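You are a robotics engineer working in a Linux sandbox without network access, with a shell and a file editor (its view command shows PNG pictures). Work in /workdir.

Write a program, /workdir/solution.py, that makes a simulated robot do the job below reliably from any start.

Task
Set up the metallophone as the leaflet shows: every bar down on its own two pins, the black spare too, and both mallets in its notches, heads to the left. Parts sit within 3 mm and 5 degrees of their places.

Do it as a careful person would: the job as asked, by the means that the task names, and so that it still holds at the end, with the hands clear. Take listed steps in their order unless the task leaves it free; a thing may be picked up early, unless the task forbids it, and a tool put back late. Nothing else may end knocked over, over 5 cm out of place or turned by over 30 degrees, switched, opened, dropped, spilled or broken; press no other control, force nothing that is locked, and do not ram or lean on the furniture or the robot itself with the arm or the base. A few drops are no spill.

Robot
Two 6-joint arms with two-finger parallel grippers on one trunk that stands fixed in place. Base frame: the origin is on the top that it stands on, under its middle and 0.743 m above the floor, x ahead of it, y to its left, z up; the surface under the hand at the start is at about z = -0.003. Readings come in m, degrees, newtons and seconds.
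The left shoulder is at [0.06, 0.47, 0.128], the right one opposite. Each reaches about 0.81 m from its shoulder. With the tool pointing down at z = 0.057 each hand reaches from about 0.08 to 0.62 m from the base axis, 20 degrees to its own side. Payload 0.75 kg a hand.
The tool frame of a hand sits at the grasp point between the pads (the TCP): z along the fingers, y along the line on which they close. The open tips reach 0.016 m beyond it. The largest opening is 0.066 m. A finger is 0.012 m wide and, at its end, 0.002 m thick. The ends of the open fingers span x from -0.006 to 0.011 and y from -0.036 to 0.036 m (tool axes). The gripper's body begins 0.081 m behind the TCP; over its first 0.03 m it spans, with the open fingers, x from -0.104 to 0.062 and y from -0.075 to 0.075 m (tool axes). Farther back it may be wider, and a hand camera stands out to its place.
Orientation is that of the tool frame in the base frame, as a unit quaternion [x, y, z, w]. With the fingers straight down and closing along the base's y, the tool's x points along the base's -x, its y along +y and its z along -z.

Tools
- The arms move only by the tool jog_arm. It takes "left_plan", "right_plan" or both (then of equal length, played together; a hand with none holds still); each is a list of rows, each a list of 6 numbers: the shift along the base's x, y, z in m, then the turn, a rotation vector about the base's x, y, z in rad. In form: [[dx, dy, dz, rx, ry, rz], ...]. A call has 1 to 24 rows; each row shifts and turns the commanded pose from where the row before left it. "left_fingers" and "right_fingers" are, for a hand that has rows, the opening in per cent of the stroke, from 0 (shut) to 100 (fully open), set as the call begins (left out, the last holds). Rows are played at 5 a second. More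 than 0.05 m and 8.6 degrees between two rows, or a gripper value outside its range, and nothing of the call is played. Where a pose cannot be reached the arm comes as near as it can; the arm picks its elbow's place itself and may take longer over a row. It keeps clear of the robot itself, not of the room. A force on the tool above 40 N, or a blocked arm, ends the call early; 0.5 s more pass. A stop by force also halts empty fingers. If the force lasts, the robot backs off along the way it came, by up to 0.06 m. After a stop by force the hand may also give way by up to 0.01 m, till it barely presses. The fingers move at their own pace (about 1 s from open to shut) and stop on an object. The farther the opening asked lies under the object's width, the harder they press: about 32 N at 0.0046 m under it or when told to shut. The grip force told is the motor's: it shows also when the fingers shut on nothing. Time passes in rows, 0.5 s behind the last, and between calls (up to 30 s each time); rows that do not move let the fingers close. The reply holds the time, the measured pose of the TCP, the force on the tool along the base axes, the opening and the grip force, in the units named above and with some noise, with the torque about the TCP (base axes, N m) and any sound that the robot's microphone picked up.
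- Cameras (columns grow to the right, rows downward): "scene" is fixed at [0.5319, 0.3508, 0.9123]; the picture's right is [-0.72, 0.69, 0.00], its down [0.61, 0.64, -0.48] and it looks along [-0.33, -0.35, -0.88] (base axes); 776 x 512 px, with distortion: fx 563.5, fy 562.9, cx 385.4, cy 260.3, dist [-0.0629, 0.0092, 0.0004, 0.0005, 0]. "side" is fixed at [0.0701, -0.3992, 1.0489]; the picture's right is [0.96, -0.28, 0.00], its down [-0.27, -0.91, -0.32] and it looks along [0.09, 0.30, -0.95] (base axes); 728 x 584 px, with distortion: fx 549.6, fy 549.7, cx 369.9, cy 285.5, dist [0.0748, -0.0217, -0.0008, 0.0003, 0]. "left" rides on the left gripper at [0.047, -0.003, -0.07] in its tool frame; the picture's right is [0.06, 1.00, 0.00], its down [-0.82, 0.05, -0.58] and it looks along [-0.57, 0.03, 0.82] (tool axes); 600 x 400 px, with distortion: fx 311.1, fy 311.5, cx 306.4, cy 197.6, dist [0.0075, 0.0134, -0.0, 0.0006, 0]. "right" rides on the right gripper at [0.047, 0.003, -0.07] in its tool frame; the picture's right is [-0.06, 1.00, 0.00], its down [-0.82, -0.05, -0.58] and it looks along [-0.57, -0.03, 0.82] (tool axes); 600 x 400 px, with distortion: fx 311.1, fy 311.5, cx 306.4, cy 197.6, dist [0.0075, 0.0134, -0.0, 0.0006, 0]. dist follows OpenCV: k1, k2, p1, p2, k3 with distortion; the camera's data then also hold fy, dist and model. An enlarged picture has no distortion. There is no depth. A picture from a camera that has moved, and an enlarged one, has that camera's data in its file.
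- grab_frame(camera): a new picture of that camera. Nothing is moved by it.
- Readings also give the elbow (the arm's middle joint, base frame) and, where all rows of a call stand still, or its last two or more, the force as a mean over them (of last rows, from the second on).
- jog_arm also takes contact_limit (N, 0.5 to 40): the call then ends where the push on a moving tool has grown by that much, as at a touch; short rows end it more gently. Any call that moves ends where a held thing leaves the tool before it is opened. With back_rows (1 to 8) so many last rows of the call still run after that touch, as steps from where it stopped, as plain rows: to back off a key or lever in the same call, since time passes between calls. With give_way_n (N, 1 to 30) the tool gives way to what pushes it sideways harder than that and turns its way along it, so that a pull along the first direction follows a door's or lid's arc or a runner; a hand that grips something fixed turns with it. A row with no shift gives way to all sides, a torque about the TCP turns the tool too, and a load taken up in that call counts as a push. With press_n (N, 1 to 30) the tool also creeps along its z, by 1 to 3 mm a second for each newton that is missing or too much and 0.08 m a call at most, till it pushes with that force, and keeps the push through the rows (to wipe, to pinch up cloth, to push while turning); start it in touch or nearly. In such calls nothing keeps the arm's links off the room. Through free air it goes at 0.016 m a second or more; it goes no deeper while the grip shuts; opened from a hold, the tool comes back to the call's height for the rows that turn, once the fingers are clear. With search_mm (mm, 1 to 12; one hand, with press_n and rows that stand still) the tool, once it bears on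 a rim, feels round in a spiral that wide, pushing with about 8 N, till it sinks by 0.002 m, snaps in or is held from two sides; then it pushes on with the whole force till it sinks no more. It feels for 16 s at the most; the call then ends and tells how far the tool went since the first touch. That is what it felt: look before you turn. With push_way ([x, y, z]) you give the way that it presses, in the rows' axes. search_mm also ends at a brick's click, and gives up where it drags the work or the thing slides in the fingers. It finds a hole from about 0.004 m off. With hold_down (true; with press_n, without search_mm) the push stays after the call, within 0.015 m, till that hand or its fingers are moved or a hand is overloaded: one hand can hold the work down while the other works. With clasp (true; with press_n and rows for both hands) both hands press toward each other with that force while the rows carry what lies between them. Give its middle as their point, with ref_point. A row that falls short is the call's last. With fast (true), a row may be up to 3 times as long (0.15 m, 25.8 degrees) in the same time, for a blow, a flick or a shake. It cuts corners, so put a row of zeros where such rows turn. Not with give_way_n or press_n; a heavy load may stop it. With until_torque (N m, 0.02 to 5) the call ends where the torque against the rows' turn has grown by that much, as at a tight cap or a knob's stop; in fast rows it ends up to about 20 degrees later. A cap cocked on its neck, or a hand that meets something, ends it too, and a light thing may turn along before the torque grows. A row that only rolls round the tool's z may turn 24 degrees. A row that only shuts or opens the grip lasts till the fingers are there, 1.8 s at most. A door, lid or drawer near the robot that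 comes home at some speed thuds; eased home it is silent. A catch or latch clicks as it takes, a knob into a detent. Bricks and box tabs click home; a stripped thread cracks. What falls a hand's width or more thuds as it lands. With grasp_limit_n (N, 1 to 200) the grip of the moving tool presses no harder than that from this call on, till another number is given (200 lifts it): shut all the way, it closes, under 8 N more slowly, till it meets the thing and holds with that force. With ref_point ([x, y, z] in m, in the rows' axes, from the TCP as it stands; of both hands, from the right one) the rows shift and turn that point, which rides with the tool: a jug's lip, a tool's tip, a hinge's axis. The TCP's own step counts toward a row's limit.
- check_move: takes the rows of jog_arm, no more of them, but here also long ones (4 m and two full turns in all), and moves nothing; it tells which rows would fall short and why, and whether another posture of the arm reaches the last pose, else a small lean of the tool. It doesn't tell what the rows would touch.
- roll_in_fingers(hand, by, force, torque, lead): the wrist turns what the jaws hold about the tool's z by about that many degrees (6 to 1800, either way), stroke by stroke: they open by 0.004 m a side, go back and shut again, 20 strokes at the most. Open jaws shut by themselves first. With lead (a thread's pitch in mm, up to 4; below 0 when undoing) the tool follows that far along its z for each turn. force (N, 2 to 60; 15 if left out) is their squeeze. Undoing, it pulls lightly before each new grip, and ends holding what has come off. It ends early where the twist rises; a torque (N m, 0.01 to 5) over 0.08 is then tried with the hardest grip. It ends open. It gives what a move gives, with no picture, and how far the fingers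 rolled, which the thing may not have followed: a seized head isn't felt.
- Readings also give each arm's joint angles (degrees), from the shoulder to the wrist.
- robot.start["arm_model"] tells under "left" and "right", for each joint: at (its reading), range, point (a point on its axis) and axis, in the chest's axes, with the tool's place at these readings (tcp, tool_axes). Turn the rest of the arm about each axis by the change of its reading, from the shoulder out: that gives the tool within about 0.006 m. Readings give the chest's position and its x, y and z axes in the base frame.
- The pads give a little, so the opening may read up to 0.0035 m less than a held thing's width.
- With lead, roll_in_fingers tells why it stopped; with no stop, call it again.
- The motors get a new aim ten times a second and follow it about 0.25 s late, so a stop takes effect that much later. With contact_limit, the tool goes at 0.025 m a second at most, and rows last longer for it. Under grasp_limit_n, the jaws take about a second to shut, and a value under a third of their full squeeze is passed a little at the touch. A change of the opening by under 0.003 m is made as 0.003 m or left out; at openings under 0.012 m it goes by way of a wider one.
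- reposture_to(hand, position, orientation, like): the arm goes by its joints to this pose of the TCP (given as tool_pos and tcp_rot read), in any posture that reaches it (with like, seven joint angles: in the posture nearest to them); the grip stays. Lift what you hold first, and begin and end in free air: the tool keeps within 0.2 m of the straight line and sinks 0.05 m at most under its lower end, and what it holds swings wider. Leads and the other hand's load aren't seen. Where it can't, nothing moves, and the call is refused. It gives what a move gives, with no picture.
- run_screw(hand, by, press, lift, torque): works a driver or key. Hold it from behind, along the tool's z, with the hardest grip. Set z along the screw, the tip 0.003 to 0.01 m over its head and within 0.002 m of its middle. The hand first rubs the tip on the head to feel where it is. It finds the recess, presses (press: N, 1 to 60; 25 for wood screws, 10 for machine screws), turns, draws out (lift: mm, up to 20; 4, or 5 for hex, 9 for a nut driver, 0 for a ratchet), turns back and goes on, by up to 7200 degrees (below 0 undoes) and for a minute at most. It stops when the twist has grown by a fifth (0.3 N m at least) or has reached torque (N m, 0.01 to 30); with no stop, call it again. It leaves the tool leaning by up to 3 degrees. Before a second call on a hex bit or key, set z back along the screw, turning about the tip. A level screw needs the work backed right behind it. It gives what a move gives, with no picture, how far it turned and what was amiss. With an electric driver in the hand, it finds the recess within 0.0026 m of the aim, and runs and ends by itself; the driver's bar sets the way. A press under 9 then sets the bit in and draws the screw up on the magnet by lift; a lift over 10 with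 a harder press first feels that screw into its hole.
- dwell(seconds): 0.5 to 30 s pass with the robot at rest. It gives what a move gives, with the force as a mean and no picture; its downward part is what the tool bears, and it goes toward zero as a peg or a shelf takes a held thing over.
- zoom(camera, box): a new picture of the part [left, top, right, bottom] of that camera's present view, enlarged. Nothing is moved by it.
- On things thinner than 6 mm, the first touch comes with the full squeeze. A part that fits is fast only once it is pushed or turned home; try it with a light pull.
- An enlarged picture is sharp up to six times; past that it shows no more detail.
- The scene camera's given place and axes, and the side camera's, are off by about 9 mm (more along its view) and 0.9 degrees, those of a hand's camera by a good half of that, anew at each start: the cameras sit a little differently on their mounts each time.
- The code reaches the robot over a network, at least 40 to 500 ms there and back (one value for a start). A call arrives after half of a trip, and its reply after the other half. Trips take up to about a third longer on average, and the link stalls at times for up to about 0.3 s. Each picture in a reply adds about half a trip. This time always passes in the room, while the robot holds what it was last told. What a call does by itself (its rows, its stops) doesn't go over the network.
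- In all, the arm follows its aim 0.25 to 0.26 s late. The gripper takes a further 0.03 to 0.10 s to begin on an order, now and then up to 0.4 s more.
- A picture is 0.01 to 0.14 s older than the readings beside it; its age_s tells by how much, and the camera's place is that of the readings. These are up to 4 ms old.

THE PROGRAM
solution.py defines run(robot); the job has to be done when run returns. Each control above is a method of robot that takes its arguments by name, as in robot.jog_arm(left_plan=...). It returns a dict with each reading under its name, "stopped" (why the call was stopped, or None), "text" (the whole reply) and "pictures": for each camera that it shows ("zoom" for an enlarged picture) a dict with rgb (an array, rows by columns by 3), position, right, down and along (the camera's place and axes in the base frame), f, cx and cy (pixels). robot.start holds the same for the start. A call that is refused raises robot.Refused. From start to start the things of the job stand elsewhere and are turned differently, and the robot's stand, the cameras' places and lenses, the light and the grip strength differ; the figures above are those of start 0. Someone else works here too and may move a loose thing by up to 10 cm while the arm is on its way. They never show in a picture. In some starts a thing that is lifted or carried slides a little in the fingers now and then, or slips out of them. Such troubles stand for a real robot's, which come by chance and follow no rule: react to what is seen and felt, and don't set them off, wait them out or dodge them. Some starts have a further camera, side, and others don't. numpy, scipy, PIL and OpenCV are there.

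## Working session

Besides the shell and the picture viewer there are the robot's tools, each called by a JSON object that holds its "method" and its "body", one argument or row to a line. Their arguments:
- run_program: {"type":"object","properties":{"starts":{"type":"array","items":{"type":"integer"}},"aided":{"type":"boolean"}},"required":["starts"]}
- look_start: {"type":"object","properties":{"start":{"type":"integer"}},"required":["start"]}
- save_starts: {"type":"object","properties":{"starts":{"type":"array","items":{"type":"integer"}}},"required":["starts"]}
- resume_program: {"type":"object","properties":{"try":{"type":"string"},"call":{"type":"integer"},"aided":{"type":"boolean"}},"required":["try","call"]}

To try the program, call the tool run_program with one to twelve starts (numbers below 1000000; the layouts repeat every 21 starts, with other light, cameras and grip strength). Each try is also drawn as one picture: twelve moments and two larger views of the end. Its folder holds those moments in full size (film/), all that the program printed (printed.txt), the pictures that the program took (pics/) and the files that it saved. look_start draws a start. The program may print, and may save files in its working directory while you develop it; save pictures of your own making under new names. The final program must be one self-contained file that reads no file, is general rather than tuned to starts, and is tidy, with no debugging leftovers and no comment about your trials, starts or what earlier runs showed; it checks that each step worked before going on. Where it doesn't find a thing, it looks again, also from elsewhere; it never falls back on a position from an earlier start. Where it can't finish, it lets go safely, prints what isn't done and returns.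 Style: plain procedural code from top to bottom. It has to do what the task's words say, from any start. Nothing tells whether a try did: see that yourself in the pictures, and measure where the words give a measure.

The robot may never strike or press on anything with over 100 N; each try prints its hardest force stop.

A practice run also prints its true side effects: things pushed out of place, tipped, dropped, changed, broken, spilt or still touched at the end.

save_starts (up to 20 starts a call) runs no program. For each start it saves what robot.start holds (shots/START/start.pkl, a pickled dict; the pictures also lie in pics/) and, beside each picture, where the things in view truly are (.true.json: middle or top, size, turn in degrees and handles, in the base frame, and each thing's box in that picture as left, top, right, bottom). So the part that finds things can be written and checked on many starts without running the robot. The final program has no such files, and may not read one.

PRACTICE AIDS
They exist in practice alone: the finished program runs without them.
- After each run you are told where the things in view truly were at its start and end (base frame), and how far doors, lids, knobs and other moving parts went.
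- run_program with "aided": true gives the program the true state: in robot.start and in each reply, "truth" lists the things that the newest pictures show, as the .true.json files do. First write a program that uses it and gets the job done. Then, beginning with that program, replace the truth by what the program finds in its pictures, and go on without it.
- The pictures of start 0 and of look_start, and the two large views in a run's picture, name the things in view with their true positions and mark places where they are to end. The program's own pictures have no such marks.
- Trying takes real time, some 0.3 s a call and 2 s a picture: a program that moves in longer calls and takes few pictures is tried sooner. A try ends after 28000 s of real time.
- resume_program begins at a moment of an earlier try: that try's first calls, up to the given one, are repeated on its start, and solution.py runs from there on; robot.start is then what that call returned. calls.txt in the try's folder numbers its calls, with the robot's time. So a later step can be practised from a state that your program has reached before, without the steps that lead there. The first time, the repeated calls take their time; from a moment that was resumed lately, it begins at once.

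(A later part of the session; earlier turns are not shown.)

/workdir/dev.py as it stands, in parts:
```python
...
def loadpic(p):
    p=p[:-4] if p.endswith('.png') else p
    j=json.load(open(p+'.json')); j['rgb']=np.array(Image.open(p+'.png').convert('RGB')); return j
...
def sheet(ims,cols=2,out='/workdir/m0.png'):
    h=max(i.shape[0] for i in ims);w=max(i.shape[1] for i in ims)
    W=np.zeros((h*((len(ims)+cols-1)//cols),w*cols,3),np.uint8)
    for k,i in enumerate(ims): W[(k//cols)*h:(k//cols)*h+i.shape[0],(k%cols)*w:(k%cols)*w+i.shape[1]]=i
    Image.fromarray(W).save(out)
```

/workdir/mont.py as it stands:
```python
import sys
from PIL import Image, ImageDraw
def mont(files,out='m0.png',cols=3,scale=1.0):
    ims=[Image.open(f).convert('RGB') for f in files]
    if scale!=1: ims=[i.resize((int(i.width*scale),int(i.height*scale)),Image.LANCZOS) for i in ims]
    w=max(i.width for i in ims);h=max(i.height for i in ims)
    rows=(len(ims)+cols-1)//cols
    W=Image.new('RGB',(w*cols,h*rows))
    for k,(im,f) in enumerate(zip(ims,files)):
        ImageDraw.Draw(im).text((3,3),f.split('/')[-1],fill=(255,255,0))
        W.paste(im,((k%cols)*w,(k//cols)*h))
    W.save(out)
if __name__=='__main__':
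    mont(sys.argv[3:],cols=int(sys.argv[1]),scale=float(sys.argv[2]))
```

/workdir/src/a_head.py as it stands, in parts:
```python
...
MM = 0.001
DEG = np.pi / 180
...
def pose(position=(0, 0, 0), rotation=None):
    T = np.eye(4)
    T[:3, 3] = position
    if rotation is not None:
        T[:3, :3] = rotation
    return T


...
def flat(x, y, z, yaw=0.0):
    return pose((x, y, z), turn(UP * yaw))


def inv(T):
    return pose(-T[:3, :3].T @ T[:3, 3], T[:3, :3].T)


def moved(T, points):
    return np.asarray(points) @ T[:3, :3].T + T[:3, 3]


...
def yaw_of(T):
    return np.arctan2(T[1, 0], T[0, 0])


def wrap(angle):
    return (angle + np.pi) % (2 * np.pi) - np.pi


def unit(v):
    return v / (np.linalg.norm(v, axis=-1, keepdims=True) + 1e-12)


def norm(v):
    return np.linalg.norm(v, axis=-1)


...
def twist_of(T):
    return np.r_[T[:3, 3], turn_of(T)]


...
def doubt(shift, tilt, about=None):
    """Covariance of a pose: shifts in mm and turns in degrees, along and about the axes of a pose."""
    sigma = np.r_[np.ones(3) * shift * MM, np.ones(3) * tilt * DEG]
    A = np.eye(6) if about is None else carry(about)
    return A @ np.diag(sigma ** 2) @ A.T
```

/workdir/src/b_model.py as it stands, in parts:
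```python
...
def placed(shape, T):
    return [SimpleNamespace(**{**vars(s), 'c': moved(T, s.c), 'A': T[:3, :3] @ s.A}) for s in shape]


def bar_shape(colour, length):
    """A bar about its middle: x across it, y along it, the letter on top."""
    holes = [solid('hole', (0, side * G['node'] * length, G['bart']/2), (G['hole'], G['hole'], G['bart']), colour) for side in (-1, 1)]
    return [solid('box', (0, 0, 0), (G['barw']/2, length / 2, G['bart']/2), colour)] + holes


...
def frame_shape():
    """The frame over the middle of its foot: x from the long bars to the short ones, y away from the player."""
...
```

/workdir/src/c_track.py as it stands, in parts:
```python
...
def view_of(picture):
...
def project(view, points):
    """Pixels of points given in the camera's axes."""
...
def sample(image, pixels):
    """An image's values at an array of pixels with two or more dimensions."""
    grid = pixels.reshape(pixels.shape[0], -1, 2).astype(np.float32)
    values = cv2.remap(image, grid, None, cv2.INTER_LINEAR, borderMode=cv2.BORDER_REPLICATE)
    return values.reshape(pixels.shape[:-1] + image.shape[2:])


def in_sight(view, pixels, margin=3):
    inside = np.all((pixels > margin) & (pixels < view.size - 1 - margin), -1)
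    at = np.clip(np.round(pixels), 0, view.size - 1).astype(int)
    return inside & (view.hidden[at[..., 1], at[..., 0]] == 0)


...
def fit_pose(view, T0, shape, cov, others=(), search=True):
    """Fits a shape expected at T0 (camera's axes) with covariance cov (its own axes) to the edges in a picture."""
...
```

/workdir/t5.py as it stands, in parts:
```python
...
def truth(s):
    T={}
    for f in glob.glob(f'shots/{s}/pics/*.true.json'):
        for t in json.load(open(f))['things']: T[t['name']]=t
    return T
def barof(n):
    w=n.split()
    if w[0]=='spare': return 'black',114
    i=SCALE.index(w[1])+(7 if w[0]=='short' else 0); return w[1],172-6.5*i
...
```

View /workdir/m0.png

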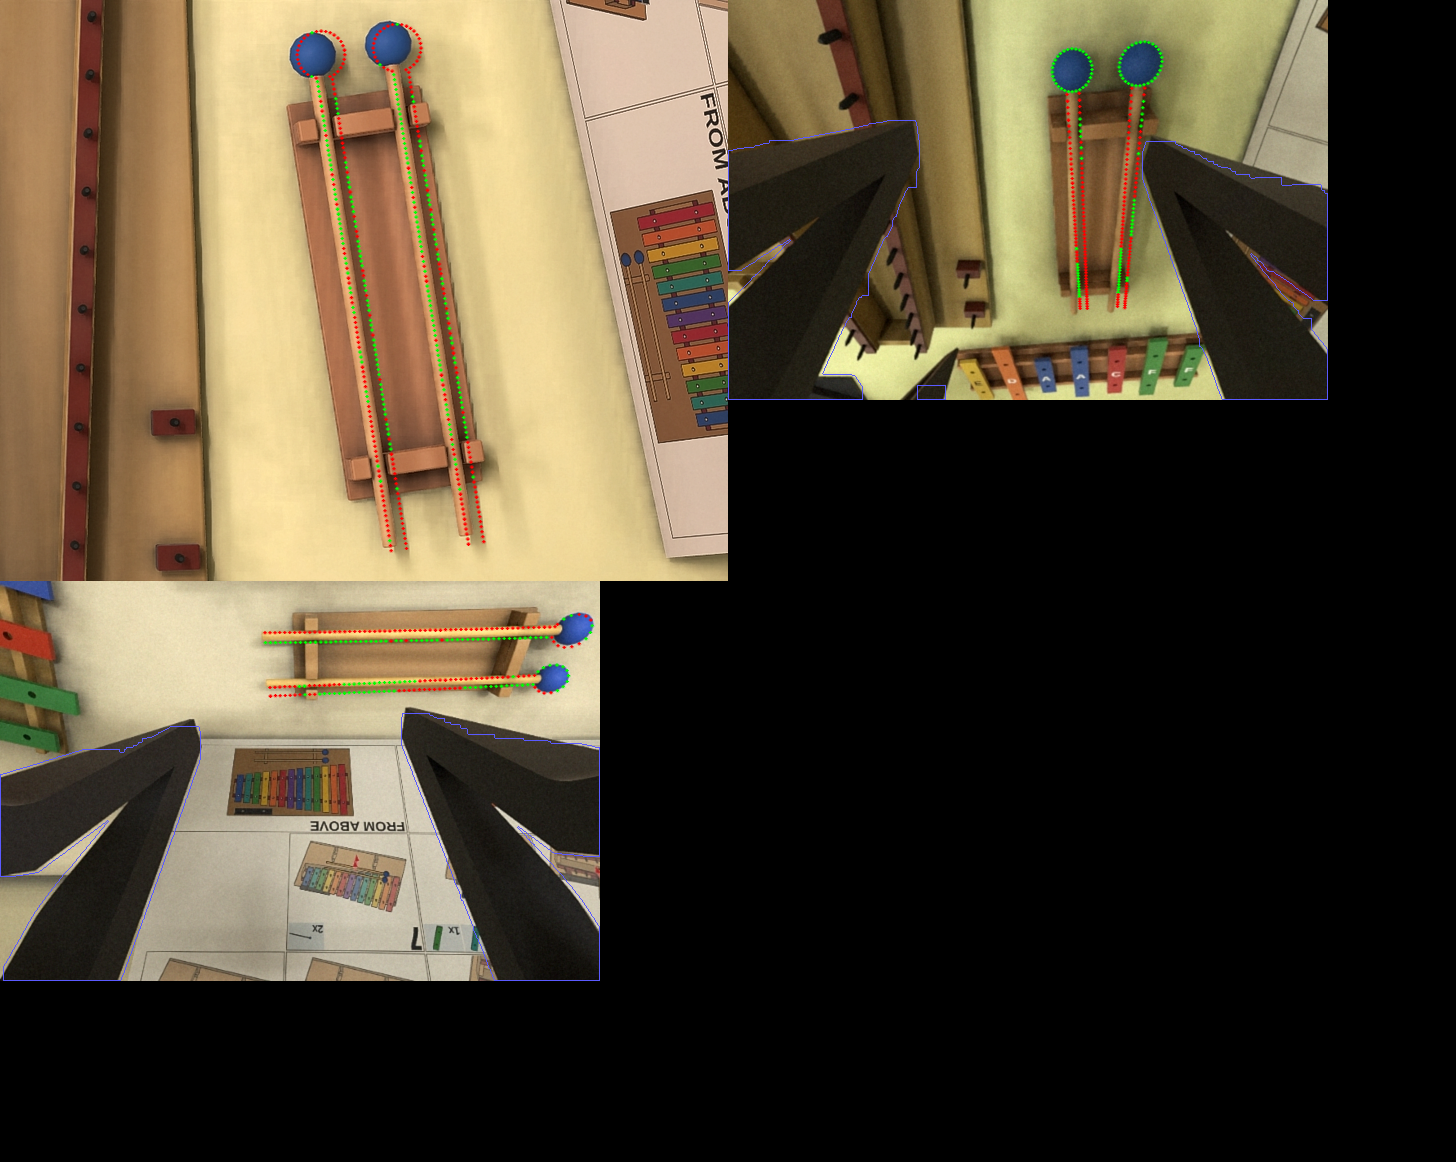

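```bash
cd /workdir; python3 mont.py 4 0.62 $(for s in 1 2 3 4 5 7 8 9 10 11 13 14; do echo shots/$s/pics/000_scene.png; done); mv m0.png m1.png; python3 t7.py >/dev/null
```

```text
(no output)
```

View /workdir/m1.png

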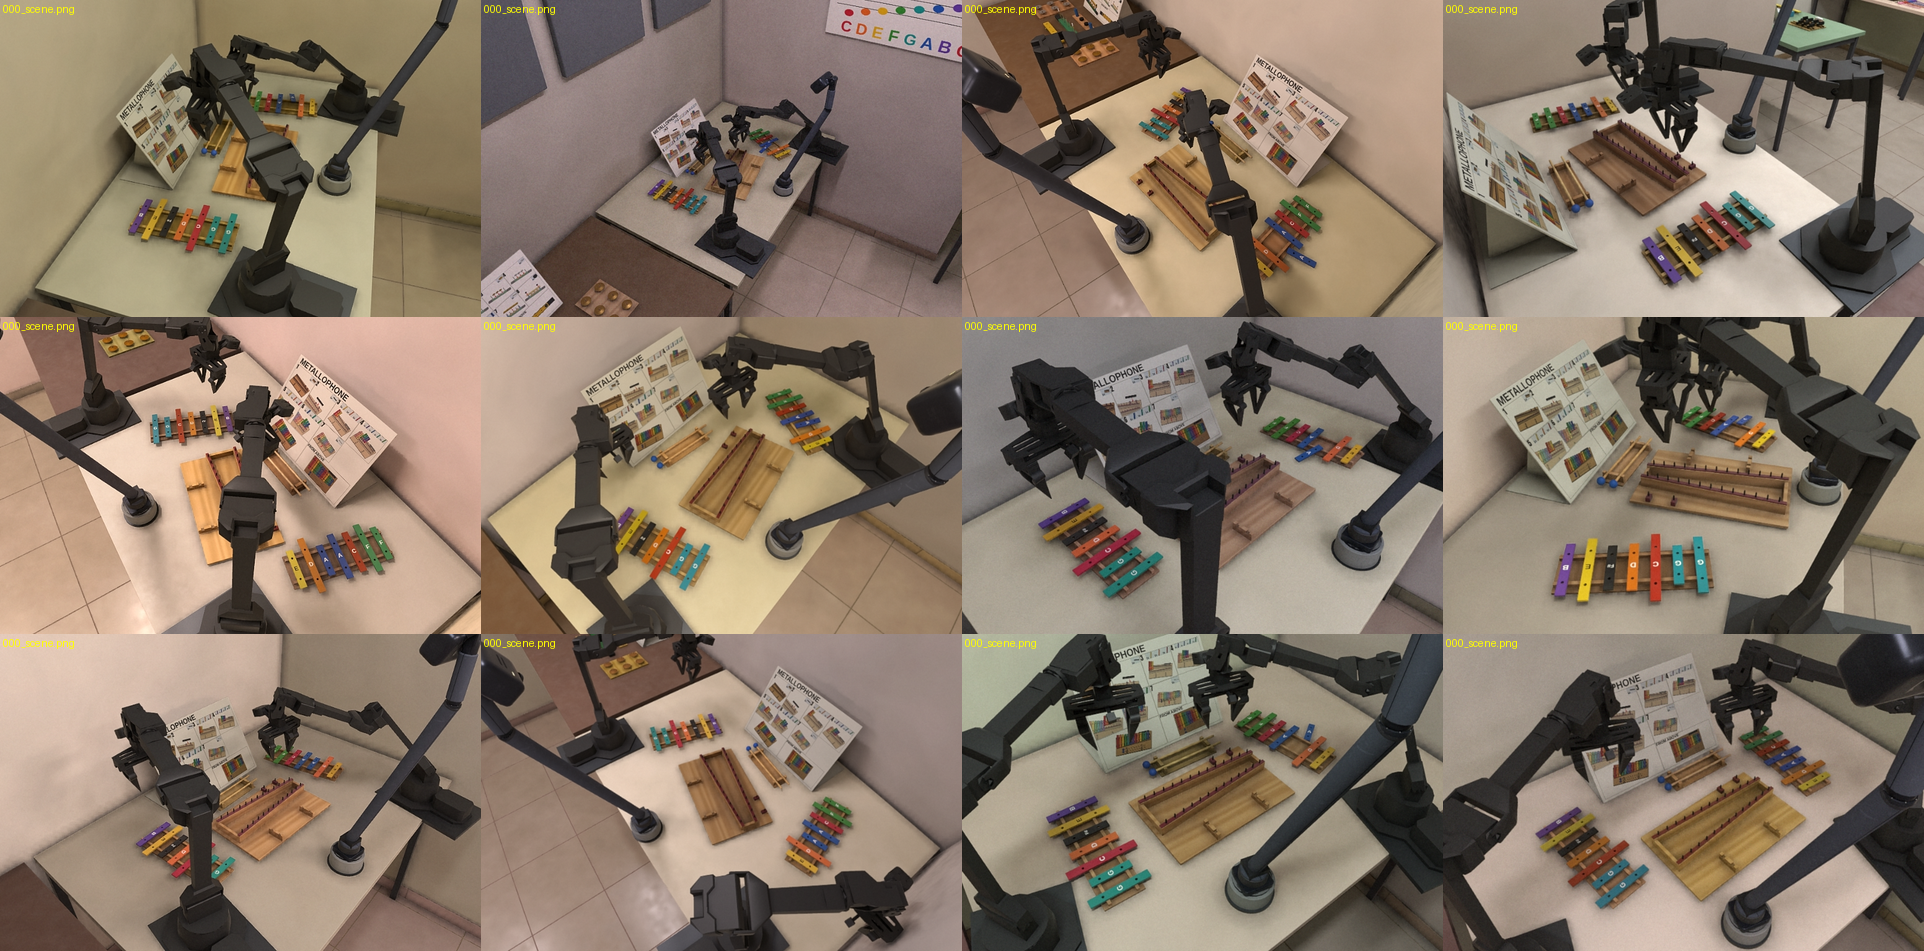

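```bash
cd /workdir; cat > t8.py <<'EOF'
from t5 import *
out={}
for s in range(21):
    T=truth(s)
    F=T['metallophone frame']; z0=F['foot_top_z'][0]
    Fp=flat(F['centre'][0],F['centre'][1],z0,F['yaw']*DEG)
    sh=placed(frame_shape(),Fp)
    for n,t in T.items():
        if 'bar' in n and t['tilt']==0: sh+=placed(bar_shape(*barof(n))[:1],flat(*t['centre'],t['yaw']*DEG))
    for cam in ('scene','side'):
        v=view_of(loadpic(f'shots/{s}/pics/000_{cam}'))
        T0=inv(v.T); f=fit_pose(v,T0,sh,doubt(8,0.7,v.T))
        out[s,cam]=inv(f.T)
        print(s,cam,round(f.support,2),twist_of(inv(v.T)@inv(f.T))*[1e3,1e3,1e3,57,57,57])
pickle.dump(out,open('truecams.pkl','wb'))
EOF
python3 t8.py | awk 'NR%3==1'
cat > t9.py <<'EOF'
from t5 import *
C=pickle.load(open('truecams.pkl','rb'))
pts={}
for s in range(21):
    T=truth(s)
    for cam in ('scene','side'):
        v=view_of(loadpic(f'shots/{s}/pics/000_{cam}')); v.T=C[s,cam]
        F=T['metallophone frame']; Fp=flat(F['centre'][0],F['centre'][1],F['foot_top_z'][0],F['yaw']*DEG)
        def get(P):
            u=project(v,moved(inv(v.T),P)); ok=in_sight(v,u)
            return np.median(sample(v.tone,u[ok][None])[0],0) if ok.sum()>2 else None
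        tab=get(np.array([(x,y,0) for x in np.arange(0.05,0.6,0.02) for y in np.arange(-0.5,0.5,0.02)]))
        g=np.array([(x,y,0) for x in np.arange(0.05,0.6,0.02) for y in np.arange(-0.5,0.5,0.02)]); u=project(v,moved(inv(v.T),g)); t=sample(v.tone,u[in_sight(v,u)][None])[0]
        tab=np.median(t[t[:,0]>np.percentile(t[:,0],60)],0); dark=np.median(t[t[:,0]<np.percentile(t[:,0],10)],0)
        pts.setdefault('table',[]).append(np.r_[tab,tab,dark])
        for n,t in T.items():
            if 'bar' in n and t['tilt']==0:
                c,L=barof(n); P=moved(flat(*t['centre'],t['yaw']*DEG),[(x*MM,y*L*MM,0.0025) for x in (-4,4) for y in (-.42,-.36,-.17,.17,.36,.42)])
                m=get(P)
                if m is not None and (c=='black' or norm(m[1:]-dark[1:])>0.15): pts.setdefault(c,[]).append(np.r_[m,tab,dark])
        for c,P in (('wood',[(x*MM,-0.08,0.01) for x in range(-160,160,30)]),('felt',[((x+13)*MM,(27+sg*(36.7-0.0664*(x+13)))*MM,0.043) for x in range(-162,162,27) for sg in(-1,1)])):
            m=get(moved(Fp,P))
            if m is not None and norm(m[1:]-dark[1:])>0.15: pts.setdefault(c,[]).append(np.r_[m,tab,dark])
ims=[]
for mode in range(3):
    im=np.full((640,640,3),255,np.uint8)
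    for c,P in pts.items():
        P=np.array(P); X=P[:,:3]-(P[:,3:6] if mode else 0)
        for x in X:
            u=(int(260+x[1]*250),int(360-x[2]*250)) if mode<2 else (int(320+np.arctan2(x[2],x[1])*100),int(100-x[0]*350))
            cv2.circle(im,u,3,COLOURS[c] if c not in('table',) else (150,150,150),-1 if c not in('wood','felt') else 1)
        if mode==1: print(c,len(X),np.median(X,0),X.std(0),np.median(P[:,:3],0))
    ims.append(im)
sheet(ims,3)
EOF
python3 t9.py
```

```text
0 scene 0.6 [10.705 -1.78  -8.256  0.884 -0.2    0.472]
1 side 0.73 [-2.749  1.101 -1.006  0.013  0.53  -0.296]
3 scene 0.69 [-2.853  8.418 -5.93   0.439 -0.131  0.074]
4 side 0.7 [  1.002   4.065 -12.262   0.457  -0.442  -0.298]
6 scene 0.84 [  0.381  10.872 -11.336   0.164   0.143  -0.508]
7 side 0.72 [-0.621  3.164  7.01   0.38   0.103 -0.369]
9 scene 0.78 [ 1.473 -4.791  4.874 -0.449  0.022  0.46 ]
10 side 0.67 [  1.925  11.166 -13.271  -0.067   0.214   0.922]
12 scene 0.85 [ 0.223  5.597 -8.349 -0.099 -0.502  0.119]
13 side 0.73 [-1.812  4.82  -5.233 -0.408 -0.103  0.084]
15 scene 0.67 [-5.569  1.723  8.779 -0.145  0.151 -0.106]
16 side 0.77 [ 0.005  5.386 -4.412 -0.072 -0.404 -0.267]
18 scene 0.68 [  3.989  13.606 -15.008  -0.072  -0.375   0.612]
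19 side 0.76 [-10.097   0.226 -10.125   0.715  -0.218  -0.377]
table 42 [0. 0. 0.] [0. 0. 0.] [3.078 0.062 0.162]
red 84 [-0.455  0.594  0.313] [0.102 0.119 0.223] [2.63  0.653 0.465]
orange 81 [-0.32   0.346  0.639] [0.11  0.071 0.281] [2.757 0.416 0.784]
yellow 79 [-0.242  0.079  0.771] [0.118 0.041 0.282] [2.829 0.137 0.914]
green 83 [-0.464 -0.396  0.111] [0.065 0.078 0.086] [ 2.613 -0.34   0.271]
teal 83 [-0.264 -0.561 -0.452] [0.087 0.121 0.088] [ 2.807 -0.488 -0.273]
blue 62 [-0.444 -0.196 -0.605] [0.086 0.066 0.107] [ 2.653 -0.151 -0.441]
purple 36 [-0.347  0.182 -0.438] [0.09  0.046 0.074] [ 2.762  0.243 -0.304]
black 42 [-0.681 -0.015 -0.073] [0.093 0.019 0.039] [2.402 0.047 0.085]
felt 38 [-0.544  0.364  0.161] [0.093 0.089 0.088] [2.531 0.434 0.325]
wood 40 [-0.173  0.122  0.268] [0.094 0.028 0.091] [2.874 0.188 0.431]
```

View /workdir/m0.png

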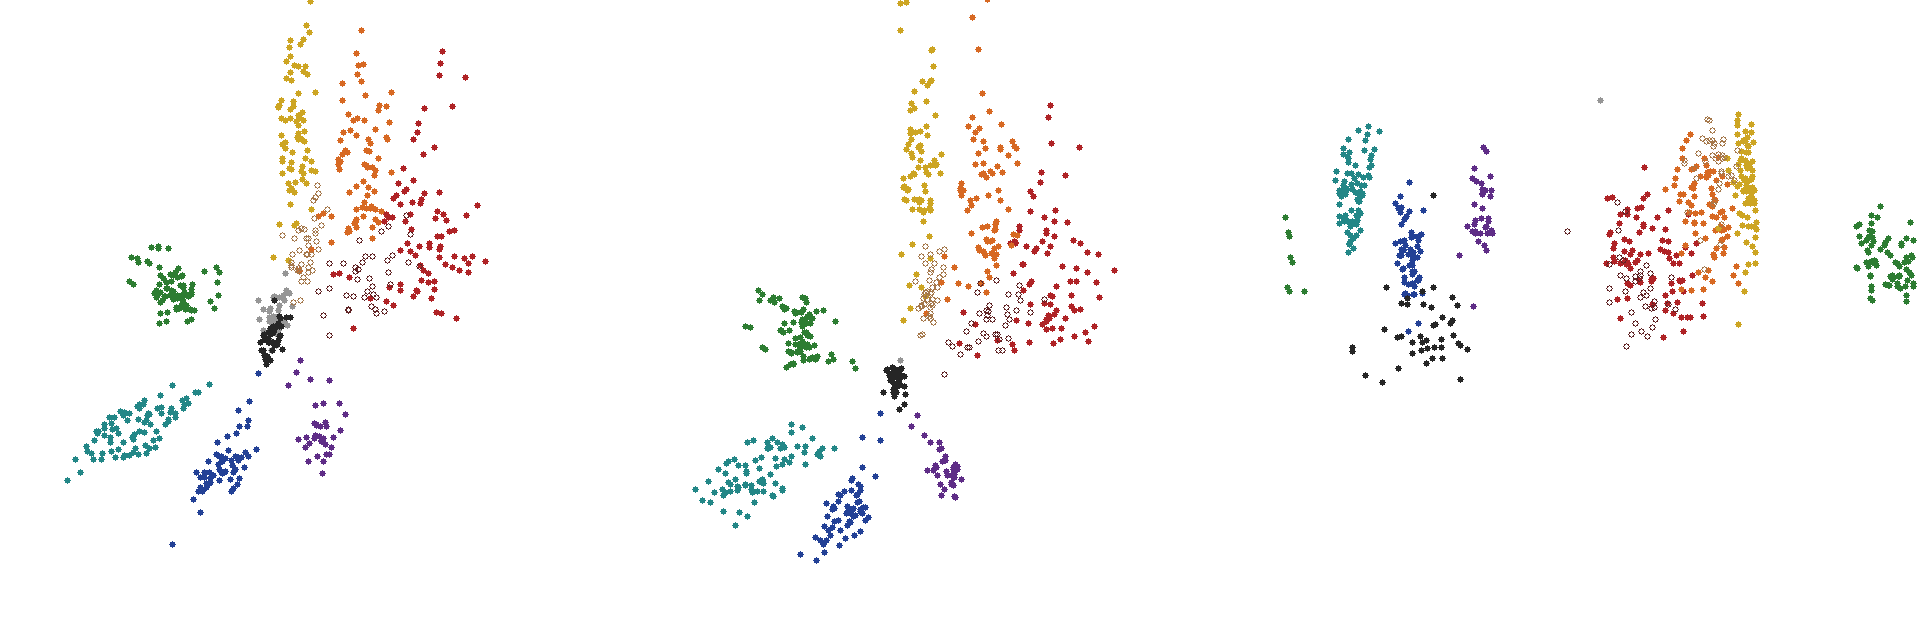

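```bash
cd /workdir; mkdir -p old; cp src/b_model.py old/b_model_G.py; cat > src/b_model.py <<'EOF'


# ---------------------------------------------------------------- shapes of the things (sizes in mm)

COLOURS = {'red': (175, 35, 38), 'orange': (215, 105, 35), 'yellow': (205, 165, 35), 'green': (45, 125, 50),
           'teal': (35, 135, 135), 'blue': (35, 65, 150), 'purple': (95, 45, 135), 'black': (38, 38, 38),
           'wood': (165, 120, 75), 'felt': (95, 35, 36), 'pin': (24, 24, 24), 'table': (195, 185, 160),
           'shade': (105, 80, 55), 'ball': (30, 70, 150), 'stick': (205, 160, 105)}
SCALE = list(zip(['red', 'orange', 'yellow', 'green', 'teal', 'blue', 'purple'], 'CDEFGAB'))
PITCH, LONGEST, SHORTER, BAR_LINE = 27.0, 172.0, 6.5, 27.0
BAR_WIDTH, BAR_THICK, HOLE, NODE = 20.0, 5.0, 2.7, 0.276
BOARD, FELT, PIN_HEIGHT = 10.0, 42.7, 15.0
SPARE_SEAT, SPARE_LENGTH = (112.0, 104.0, 22.6), 114.0
NOTCH_BLOCKS, NOTCH_LINE, NOTCH_APART, NOTCH_FLOOR = (-75.0, 85.0), -88.4, 15.7, 24.0
HEAD, STICK, STICK_END, HEAD_SEAT = 10.9, 3.5, 233.0, -110.0
FINGER = np.array([(13.5, 14.4, -13.4), (7.4, 1.9, 16.1), (7.4, 0.2, 16.1), (-2.3, 0.05, 15.8), (-15.8, 3.8, -21.4)]) * MM


def solid(kind, centre, half, colour, trust=1.0, slant=0.0, taper=1.0):
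    """A box, an upright rod, a lying stick, a ball or a hole; trust is the weight of its edges in a fit."""
    A = np.diag(np.asarray(half, float) * MM)
    A[1, 0] = slant * A[0, 0]
    if kind == 'stick':
        kind, A = 'rod', A[:, [1, 2, 0]]
    return SimpleNamespace(kind=kind, c=np.asarray(centre, float) * MM, A=A, colour=colour, trust=trust, taper=taper)


def block(x, y, half_x, half_y, foot, top, colour, trust, slant=0.0):
    return solid('box', (x, y, (foot + top) / 2), (half_x, half_y, (top - foot) / 2), colour, trust, slant)


def placed(shape, T):
    return [SimpleNamespace(**{**vars(s), 'c': moved(T, s.c), 'A': T[:3, :3] @ s.A}) for s in shape]


def bar_shape(colour, length):
    """A bar about its middle: x across it, y along it and toward the top of its letter."""
    holes = [solid('hole', (0, side * NODE * length, BAR_THICK / 2), (HOLE, HOLE, BAR_THICK), colour) for side in (-1, 1)]
    return [solid('box', (0, 0, 0), (BAR_WIDTH / 2, length / 2, BAR_THICK / 2), colour)] + holes


def mallet_shape():
    """A mallet about the middle of its head, the stick along x."""
    return [solid('ball', (0, 0, 0), (HEAD, HEAD, HEAD), 'ball', 2.0),
            solid('stick', ((STICK_END + HEAD) / 2, 0, 0), ((STICK_END - HEAD) / 2, STICK, STICK), 'stick', 0.5)]


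def pin_shape(x, y, foot):
    return [solid('rod', (x, y, foot + 5.75), (1.7, 1.7, 5.75), 'pin'),
            solid('rod', (x, y, foot + PIN_HEIGHT - 1.75), (1.7, 1.7, 1.75), 'pin', taper=0.47)]


def frame_shape():
    """The frame over the middle of its foot: x from the long bars to the short ones, y away from the player."""
    parts = [block(0, 0, 189.7, 117.7, 0, BOARD, 'wood', 0.4)]
    for side in (-1, 1):
        y, slant = BAR_LINE + side * NODE * (LONGEST - 6 * SHORTER), -side * NODE * SHORTER / PITCH
        parts += [block(0, y, 180, 6, BOARD, FELT - 2.7, 'wood', 0, slant),
                  block(0, y, 180, 4.85, FELT - 2.7, FELT, 'felt', 1, slant),
                  block(side * 176, BAR_LINE, 5, 36.7 - side * 11.7, BOARD, 38, 'wood', 0)]
        for x in PITCH * np.arange(-6, 7):
            parts += pin_shape(x, y + slant * x, FELT)
        x, y, top = np.add(SPARE_SEAT, (side * NODE * SPARE_LENGTH, 0, 0))
        parts += [block(x, y, 5.7, 9.7, BOARD, top, 'felt', 0.7)] + pin_shape(x, y, top)
    for x in NOTCH_BLOCKS:
        parts.append(block(x, NOTCH_LINE, 4.85, 28.25, BOARD, NOTCH_FLOOR, 'wood', 0.5))
        for y, half in ((0, 11.25), (-24.2, 4.05), (24.2, 4.05)):
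            parts.append(block(x, NOTCH_LINE + y, 4.85, half, NOTCH_FLOOR, 31.3, 'wood', 0.5))
    return parts


def finger_outline(width):
    """The edges by which the hand's camera sees the two fingers, in the tool's axes."""
    parts = []
    for side in (-1, 1):
        points = (FINGER + (0, width / 2, 0)) * (1, side, 1)
        for a, b, out in zip(points, points[1:], ((1, 0, 1), (1, 0, 1), (0, -side, 0), (0, -side, 0))):
            A = np.array([out, np.cross(out, b - a), (b - a) / 2]).T
            parts.append(SimpleNamespace(kind='line', c=(a + b) / 2, A=A, colour='pin', trust=1.0, taper=1.0))
    return parts


def make_bar(name, colour, letter, length, seat, yaw):
    seat = flat(*np.add(seat, (0, 0, BAR_THICK / 2)) * MM, yaw)
    return SimpleNamespace(name=name, is_bar=True, colour=colour, letter=letter, length=length * MM, seat=seat,
                           shape=bar_shape(colour, length), T=None, score=0.0, done=False)


def make_mallet(name, side):
    seat = flat(*np.array((HEAD_SEAT, NOTCH_LINE + side * NOTCH_APART, NOTCH_FLOOR + STICK)) * MM)
    return SimpleNamespace(name=name, is_bar=False, seat=seat, shape=mallet_shape(), T=None, score=0.0, done=False)


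def leaflet_steps():
    """The parts in the leaflet's order, each with its seat in the frame's axes."""
    parts = [make_bar('spare black bar', 'black', 'F#', SPARE_LENGTH, SPARE_SEAT, -np.pi / 2)]
    for k in range(13):
        colour, letter = SCALE[k % 7]
        name = ('long ' if k < 7 else 'short ') + colour + ' bar'
        parts.append(make_bar(name, colour, letter, LONGEST - k * SHORTER, ((k - 6) * PITCH, BAR_LINE, FELT), 0.0))
    return parts + [make_mallet('first mallet', 1), make_mallet('second mallet', -1)]
EOF
cat > ds.py <<'EOF'
from dev import *
def truth(s):
    T={}
    for f in glob.glob(f'/workdir/shots/{s}/pics/*.true.json'):
        for t in json.load(open(f))['things']: T[t['name']]=t
    return T
def tpose(t):
    if 'frame' in t['name']: return flat(t['centre'][0],t['centre'][1],t['foot_top_z'][0],t['yaw']*DEG)
    T=flat(*t['centre'],t['yaw']*DEG)
    return T@pose((-0.111,0,0)) if 'mallet' in t['name'] else T
EOF
cat > t10.py <<'EOF'
from ds import *
# letters: rectified crops from close views
ims=[]
C=pickle.load(open('truecams.pkl','rb'))
for s,p in ((6,'runs/005_start6/pics/030_right'),(18,'runs/006_start18/pics/074_left')):
    T=truth(s); v=view_of(loadpic(p)); P=[q for q in leaflet_steps() if q.is_bar and (T[q.name]['centre'][1]>0)==('left' in p)]
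    dark=cv2.morphologyEx((v.rgb.max(2)<42).astype(np.uint8),cv2.MORPH_OPEN,np.ones((31,31))); v.hidden=cv2.dilate(dark,np.ones((7,7)))
    sh=sum([placed(q.shape,tpose(T[q.name])) for q in P],[])
    f=fit_pose(v,inv(v.T),sh,doubt(5,2.5,v.T@pose((0,-0.01,0.09)))); print(f.support)
    for q in P:
        g=np.stack(np.meshgrid(np.arange(-15,15,0.2),np.arange(15,-15,-0.2),[2.5]),-1)[:,:,0]*MM
        im=sample(v.rgb,project(v,moved(f.T@tpose(T[q.name]),g))); im[::25,::25]=(0,255,0); ims.append(im)
sheet(ims,7)
EOF
python3 t10.py
```

```text
0.6925387423213759
0.5453434414577225
```

View /workdir/m0.png

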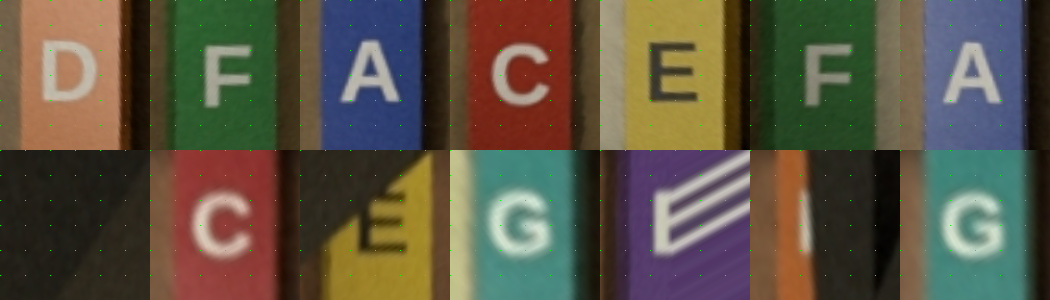

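```bash
cd /workdir; cat > src/e_find.py <<'EOF'


# ---------------------------------------------------------------- finding the things in a picture

HUES = {'red': 1, 'orange': 22, 'yellow': 46, 'green': 120, 'teal': 176, 'blue': 224, 'purple': 276}
TABLE = np.array([[-0.15, -0.68], [0.78, 0.68]])


def top_view(view, area, height, step):
    """A level plane as seen from above: three channels of tone and one that is 1 where the picture shows it."""
    x, y = (np.arange(low, high, step) for low, high in np.transpose(area))
    points = moved(inv(view.T), np.stack(np.broadcast_arrays(x[None], y[:, None], height), -1)).astype(np.float32)
    pixels = project(view, points)
    seen = in_sight(view, pixels) & (points[..., 2] > 0.4 * norm(points))
    image = np.dstack([sample(cv2.GaussianBlur(view.tone, (0, 0), 0.6), pixels), seen.astype(np.float32)])
    return SimpleNamespace(image=image, corner=np.asarray(area[0]), step=step, height=height)


def strips(top, centres, yaws, across, along):
    """The top view on a grid (mm) about each of many places; the axes are place, along, across, channel."""
    side, way = np.c_[np.cos(yaws), np.sin(yaws)], np.c_[-np.sin(yaws), np.cos(yaws)]
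    offsets = way[:, None, None] * np.reshape(along, (-1, 1, 1)) + side[:, None, None] * np.reshape(across, (-1, 1))
    return sample(top.image, (centres[:, None, None] + offsets * MM - top.corner) / top.step)


def apart(places, scores, distance, count):
    """Indices of the best places that lie at least some distance from each other."""
    order, kept = np.argsort(-scores), []
    while len(order) and len(kept) < count:
        kept.append(order[0])
        order = order[norm(places[order] - places[order[0]]) > distance]
    return np.array(kept, int)


def bar_signs(top, centres, yaws, along):
    """Row by row along supposed bars: both sides show, an end shows, a hole or letter shows; and the tone there."""
    grid = strips(top, centres, yaws, (-17, -13, -7.2, 0, 7.2, 13, 17), along)
    far_left, near_left, left, middle, right, near_right, far_right = np.moveaxis(grid[..., :3], 2, 0)
    sides = np.minimum(np.maximum(norm(left - near_left), norm(left - far_left)),
                       np.maximum(norm(right - near_right), norm(right - far_right))) - norm(left - right)
    end = np.minimum(*(norm(np.roll(line, 2, 1) - np.roll(line, -2, 1)) for line in (left, right))) - 0.04
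    inside = (left + right) / 2
    spot = norm(middle - inside) - norm(left - right) / 2 - 0.03
    signs = np.clip(np.stack([sides / 0.15, end / 0.15, spot / 0.1], -1), 0, 1)
    seen = grid[:, :, 1:-1, 3].min(2) > 0.99
    return np.where(seen[..., None], signs, np.float32([0.45, 0.05, 0.05])), inside, seen


def bar_pattern(length, along):
    """Weights of those signs for a bar of this length (mm)."""
    reach = np.abs(along)
    ends, holes, letter = np.abs(reach - length / 2), np.abs(reach - NODE * length), reach < 5
    bare = (reach < length / 2 - 6) & (reach > 10)
    parts = [(0, 0.4, reach < length / 2), (0, -0.1, (reach > length / 2 + 3) & (ends < 14)), (1, 0.3, ends < 1.6),
             (1, -0.8, bare), (2, 0.2, holes < 1.6), (2, 0.15, letter), (2, -0.4, bare & (holes > 6))]
    weights = np.zeros((len(along), 3), np.float32)
    for channel, weight, rows in parts:
        weights[:, channel] += weight * rows / rows.sum()
    return weights


def colour_misfit(tones, colour, white):
    """0 where a tone is that of a bar of this colour, rising to 1 where it can't be."""
    rgb = (np.exp(tones @ np.linalg.inv(OPPONENT.T)) - 14).clip(1) / white
    hue, strength, bright = cv2.cvtColor(rgb[None].astype(np.float32), cv2.COLOR_RGB2HSV)[0].T
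    if colour == 'black':
        return np.clip((strength - 0.3) / 0.25, 0, 1) + np.clip((bright - 0.6) / 0.3, 0, 1)
    off = np.abs((hue - HUES[colour] + 180) % 360 - 180) / (7 if HUES[colour] < 60 else 20)
    return np.clip((off - 1) / 1.5, 0, 1) + np.clip((0.3 - strength) / 0.15, 0, 1)


def white_of(view):
    """The colour of the light, taken from the pale parts of a picture."""
    pixels = view.rgb[::4, ::4].reshape(-1, 3).astype(float) + 1
    pale = pixels[pixels.min(1) >= np.percentile(pixels.min(1), 88)].mean(0)
    return pale.mean() * (pale / pale.mean()) ** 0.5


def letter_way(view, T, bar):
    """Above 0 if the bar's letter stands as T has it, below 0 if it stands on its head, 0 if it can't be read."""
    x, y = np.meshgrid(np.arange(-8, 8.1, 0.5), np.arange(9, -9.1, -0.5))
    pixels = project(view, moved(inv(view.T) @ T, np.stack([x, y, x * 0 + BAR_THICK / 2], -1) * MM))
    patch = sample(view.tone, pixels)
    ink = norm(patch - np.median(patch[[0, -1]], (0, 1)))
    if not in_sight(view, pixels[4:-4, 4:-4]).all() or ink.max() < 0.1:
        return 0.0
    drawn = cv2.putText(np.zeros((120, 220), np.uint8), bar.letter, (15, 100), cv2.FONT_HERSHEY_SIMPLEX, 3.5, 255, 13)
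    crops = []
    for image in (ink, drawn):
        left, high, wide, tall = cv2.boundingRect((image > 0.5 * image.max()).astype(np.uint8))
        crop = cv2.resize(image[high:high + tall, left:left + wide].astype(np.float32), (12, 12), interpolation=cv2.INTER_AREA)
        crops.append((crop - crop[::-1, ::-1]).ravel())
    return float(unit(crops[0]) @ unit(crops[1]))


def find_bars(view, area, bars, height):
    """Where each of these bars seems to lie within an area of the table: a list of (bar, pose, score)."""
    top = top_view(view, area, height, 1.25 * MM)
    smooth = cv2.GaussianBlur(top.image[..., :3], (0, 0), 0.8)
    dx, dy = (cv2.Sobel(smooth, cv2.CV_32F, *order) / 8 for order in ((1, 0), (0, 1)))
    twice = [cv2.GaussianBlur(part.sum(2), (0, 0), 3) for part in (2 * dx * dy, dx * dx - dy * dy)]
    edges = cv2.Canny(np.int16(dx * 1000), np.int16(dy * 1000), 15, 30, L2gradient=True)
    at = np.argwhere((edges > 0) & (top.image[..., 3] > 0))
    if len(at) < 30:
        return []
    row, column = at[np.random.default_rng(0).permutation(len(at))[:min(len(at) // 2, 15000)]].T
    yaws = np.tile(np.arctan2(*twice)[row, column] / 2, 2)
    centres = np.tile(np.c_[column, row] * top.step + top.corner, (2, 1))
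    centres += np.c_[np.cos(yaws), np.sin(yaws)] * np.repeat([1, -1], len(row))[:, None] * BAR_WIDTH / 2 * MM
    signs, inside, seen = bar_signs(top, centres, yaws, np.linspace(-33, 33, 10))
    white, tones = white_of(view), np.median(inside, 1)
    uneven = np.median(norm(inside - tones[:, None]), 1)
    best = []
    for colour in {bar.colour for bar in bars}:
        merit = signs[..., 0].mean(1) - 4 * uneven - colour_misfit(tones, colour, white) - 0.3 * (1 - seen.mean(1))
        best += [k for k in apart(centres, merit, 0.018, 14) if merit[k] > 0.1]
    if not best:
        return []
    best = np.unique(best)
    shift, swing = (part.ravel() for part in np.meshgrid(np.array([-1.5, 0, 1.5]) * MM, np.arange(-4, 4.1, 1.6) * DEG))
    yaws = (yaws[best, None] + swing).ravel()
    centres = np.repeat(centres[best], len(shift), 0) + np.c_[np.cos(yaws), np.sin(yaws)] * np.tile(shift, len(best))[:, None]
    along = np.arange(-170, 170.1, 1.25)
    signs, inside, seen = bar_signs(top, centres, yaws, along)
    found = []
    for bar in bars:
        middles = along[np.abs(along) < min(bar.length / MM / 2, 70)]
        patterns = np.array([bar_pattern(bar.length / MM, along - middle).ravel() for middle in middles])
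        scores = signs.reshape(len(signs), -1) @ patterns.T
        middle = middles[scores.argmax(1)]
        rows = np.rint((middle[:, None] + np.linspace(-0.43, 0.43, 14) * bar.length / MM - along[0]) / 1.25).astype(int)
        rows = (np.arange(len(rows))[:, None], rows)
        tones = np.ma.median(np.ma.masked_array(inside[rows], np.repeat(~seen[rows][..., None], 3, 2)), 1).filled(0)
        scores = scores.max(1) - 0.5 * colour_misfit(tones, bar.colour, white)
        places = centres + np.c_[-np.sin(yaws), np.cos(yaws)] * middle[:, None] * MM
        for k in apart(places, scores, 0.02, 2):
            found.append((bar, flat(*places[k], height - BAR_THICK / 2 * MM, yaws[k]), scores[k]))
    return best_claims(found, 0.015)


def best_claims(found, distance):
    """Of (thing, pose, score) entries, the best ones: no thing twice, and no two things in one place."""
    kept = []
    for thing, T, score in sorted(found, key=lambda entry: -entry[2]):
        if all(thing is not other and gap_between(thing, T, other, place) > distance for other, place, _ in kept):
            kept.append((thing, T, score))
    return kept


def gap_between(thing, T, other, place):
    """How far the middle of one thing is from the core of another."""
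    x, y, _ = moved(inv(place), T[:3, 3])
    return np.hypot(x, max(abs(y) - 0.3 * other.length, 0) if other.is_bar else y)
EOF
cat > t11.py <<'EOF'
from ds import *
P=[q for q in leaflet_steps() if q.is_bar]
C=pickle.load(open('truecams.pkl','rb'))
rows=[]
for s in range(int(sys.argv[1]),int(sys.argv[2])):
    T=truth(s)
    for cam in ('scene','side'):
        v=view_of(loadpic(f'shots/{s}/pics/000_{cam}')); t=time.time()
        out=find_bars(v,TABLE,P,0.016); t=time.time()-t; txt=''
        for b,X,sc in out:
            Xt=v.T@inv(C[s,cam])@tpose(T[b.name]); a,c=(project(v,moved(inv(v.T),Z[:3,3])) for Z in (X,Xt))
            d=norm(a-c)*norm(Xt[:3,3]-v.T[:3,3])/v.f[0]*1000; dy=wrap(2*(yaw_of(X)-yaw_of(Xt)))/2/DEG
            ok=d<9 and abs(dy)<8; lw=letter_way(v,X,b)*np.sign(np.cos(yaw_of(X)-yaw_of(Xt)))
            rows.append((ok,sc,lw,norm(Xt[:3,3]-v.T[:3,3])/v.f[0]*1000,cam=='side'))
            if not ok and sc>0.4: txt+=f' BAD {b.name} {sc:.2f} d={d:.0f}'
        print(s,cam,f'{t:.1f}s',sum(r[0] and r[1]>0.45 for r in rows[-len(out):]),txt)
R=np.array(rows,float); g=R[:,0]>0
print('good',np.histogram(R[g,1],np.arange(0,1.11,0.1))[0],'bad',np.histogram(R[~g,1],np.arange(0,1.11,0.1))[0]); print('letter',np.histogram(R[g&(R[:,1]>0.45),2],np.arange(-1,1.01,0.2))[0])
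EOF
python3 t11.py 0 21
```

```text
0 scene 0.9s 10  BAD short blue bar 0.49 d=55 BAD long orange bar 0.44 d=294
0 side 0.8s 12  BAD short orange bar 0.92 d=757
1 scene 0.8s 12 
1 side 0.9s 14 
2 scene 0.8s 12  BAD short blue bar 0.49 d=5
2 side 0.8s 13 
3 scene 0.9s 10  BAD short orange bar 0.65 d=300 BAD short yellow bar 0.50 d=599 BAD long yellow bar 0.45 d=282
3 side 1.0s 11  BAD short yellow bar 0.66 d=726 BAD long yellow bar 0.46 d=46 BAD long orange bar 0.44 d=330
4 scene 1.0s 14 
4 side 0.8s 9  BAD long orange bar 0.57 d=428 BAD short yellow bar 0.56 d=590
5 scene 0.8s 12  BAD short orange bar 0.83 d=780
5 side 0.8s 12  BAD long orange bar 0.40 d=79
6 scene 0.8s 14 
6 side 0.8s 11  BAD short blue bar 0.42 d=85
7 scene 0.7s 9  BAD short orange bar 0.91 d=587 BAD long orange bar 0.81 d=694
7 side 0.7s 9  BAD long orange bar 0.95 d=613 BAD short orange bar 0.90 d=758
8 scene 0.8s 12 
8 side 0.7s 11  BAD long orange bar 0.41 d=94
9 scene 0.7s 13 
9 side 0.9s 13 
10 scene 0.7s 10  BAD short teal bar 0.62 d=54 BAD short green bar 0.61 d=38
10 side 0.8s 11 
11 scene 0.7s 13 
11 side 0.8s 14 
12 scene 0.9s 12  BAD short orange bar 0.79 d=540
12 side 0.8s 14 
13 scene 0.8s 13 
13 side 0.7s 9  BAD long orange bar 0.58 d=652
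14 scene 0.8s 14 
14 side 0.8s 11  BAD short orange bar 0.97 d=704
15 scene 0.8s 12 
15 side 0.7s 10  BAD short orange bar 0.60 d=239 BAD spare black bar 0.50 d=657
16 scene 0.8s 9  BAD long orange bar 0.76 d=802 BAD short orange bar 0.65 d=605
16 side 0.8s 7  BAD short yellow bar 0.92 d=757 BAD short orange bar 0.76 d=787 BAD long orange bar 0.66 d=730 BAD spare black bar 0.44 d=521
17 scene 0.7s 13 
17 side 0.8s 13  BAD short blue bar 0.62 d=3
18 scene 0.8s 12 
18 side 0.8s 12 
19 scene 0.8s 7  BAD short orange bar 0.68 d=402 BAD long orange bar 0.67 d=704 BAD spare black bar 0.48 d=288
19 side 0.8s 9  BAD short orange bar 0.94 d=762 BAD long orange bar 0.82 d=735
20 scene 0.8s 14 
20 side 0.8s 14 
good [  0   0   0   1   6  25  23  58  87 182 108] bad [ 1  1  0  3 13  3 10  3  3  7  0]
letter [  0   0   2  17  19  20  45  94 229  60]
```

```bash
cd /workdir; cat > t12.py <<'EOF'
from ds import *
P=[q for q in leaflet_steps() if q.is_bar and q.colour!='black']
C=pickle.load(open('truecams.pkl','rb'))
rows=[]
for s in range(21):
    T=truth(s)
    for cam in ('scene','side'):
        v=view_of(loadpic(f'shots/{s}/pics/000_{cam}')); v.T=C[s,cam]
        px=v.rgb[::4,::4].reshape(-1,3).astype(float)+1
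        pale=px[px.min(1)>=np.percentile(px.min(1),88)].mean(0)
        for b in P:
            u=project(v,moved(inv(v.T)@tpose(T[b.name]),[(x*MM,y*b.length,0.0025) for x in (-4,4) for y in (-.42,-.36,-.17,.17,.36,.42)]))
            if not in_sight(v,u).all(): continue
            c=sample(v.rgb,u[None])[0].astype(float); m=np.median(c,0)
            if np.median(np.abs(c-m))>5 or (m.max()-m.min())/m.max()<0.3: continue
            rows.append((b.colour,m,pale/pale.mean(),s,cam))
for e in (0,0.5,1):
    for col in HUES:
        h=np.array([cv2.cvtColor((r[1]/r[2]**e)[None,None].astype(np.float32),cv2.COLOR_RGB2HSV)[0,0] for r in rows if r[0]==col]); hh=(h[:,0]+40)%360-40
        print(e,col,len(h),np.percentile(hh,[0,5,25,50,75,95,100]).round(),np.percentile(h[:,1],[0,5,50]).round(2))
for s in (0,5,7,14,16,19): print(s,[(r[0][0],round(cv2.cvtColor((r[1])[None,None].astype(np.float32),cv2.COLOR_RGB2HSV)[0,0,0])) for r in rows if r[3]==s and r[4]=='side' and r[0] in('red','orange','yellow')])
EOF
python3 t12.py
```

```text
0 red 76 [-13.  -6.  -2.   4.  12.  15.  16.] [0.57 0.64 0.75]
0 orange 68 [14. 15. 20. 23. 28. 30. 32.] [0.53 0.65 0.79]
0 yellow 54 [36. 38. 42. 45. 48. 50. 52.] [0.44 0.66 0.77]
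0 green 81 [ 91. 105. 108. 113. 116. 121. 130.] [0.39 0.41 0.49]
0 teal 76 [165. 166. 171. 177. 184. 192. 195.] [0.34 0.39 0.59]
0 blue 65 [216. 218. 221. 223. 228. 233. 249.] [0.31 0.42 0.55]
0 purple 30 [ 19. 262. 268. 273. 278. 295. 302.] [0.35 0.38 0.47]
0.5 red 76 [-14.  -9.  -4.   2.  12.  16.  17.] [0.55 0.61 0.72]
0.5 orange 68 [14. 15. 20. 24. 29. 32. 33.] [0.47 0.62 0.76]
0.5 yellow 54 [38. 40. 44. 47. 50. 53. 54.] [0.37 0.62 0.74]
0.5 green 81 [106. 110. 116. 119. 124. 129. 135.] [0.33 0.4  0.48]
0.5 teal 76 [171. 174. 180. 184. 191. 195. 198.] [0.41 0.45 0.62]
0.5 blue 65 [218. 220. 222. 224. 228. 230. 239.] [0.42 0.5  0.59]
0.5 purple 30 [  3. 259. 262. 266. 270. 278. 282.] [0.21 0.41 0.49]
1 red 76 [-16. -12.  -7.   1.  10.  17.  18.] [0.54 0.58 0.7 ]
1 orange 68 [12. 15. 19. 24. 29. 34. 36.] [0.39 0.58 0.73]
1 yellow 54 [41. 42. 46. 48. 53. 57. 58.] [0.28 0.57 0.72]
1 green 81 [114. 117. 121. 127. 134. 138. 141.] [0.31 0.39 0.49]
1 teal 76 [174. 180. 185. 190. 197. 202. 203.] [0.47 0.51 0.66]
1 blue 65 [219. 220. 222. 225. 228. 230. 235.] [0.53 0.56 0.63]
1 purple 30 [256. 256. 258. 261. 265. 272. 297.] [0.14 0.45 0.52]
0 [('r', 13), ('o', 29), ('y', 49), ('r', 14), ('o', 29), ('y', 48)]
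5 [('r', 9), ('y', 49), ('r', 10), ('o', 28)]
7 [('r', 15), ('y', 52), ('r', 15), ('o', 32)]
14 [('r', 14), ('o', 30), ('r', 14), ('y', 50)]
16 [('r', 12), ('o', 29), ('r', 12), ('o', 29), ('y', 49)]
19 [('r', 15), ('o', 28), ('y', 47), ('r', 15), ('o', 29), ('y', 46)]
```

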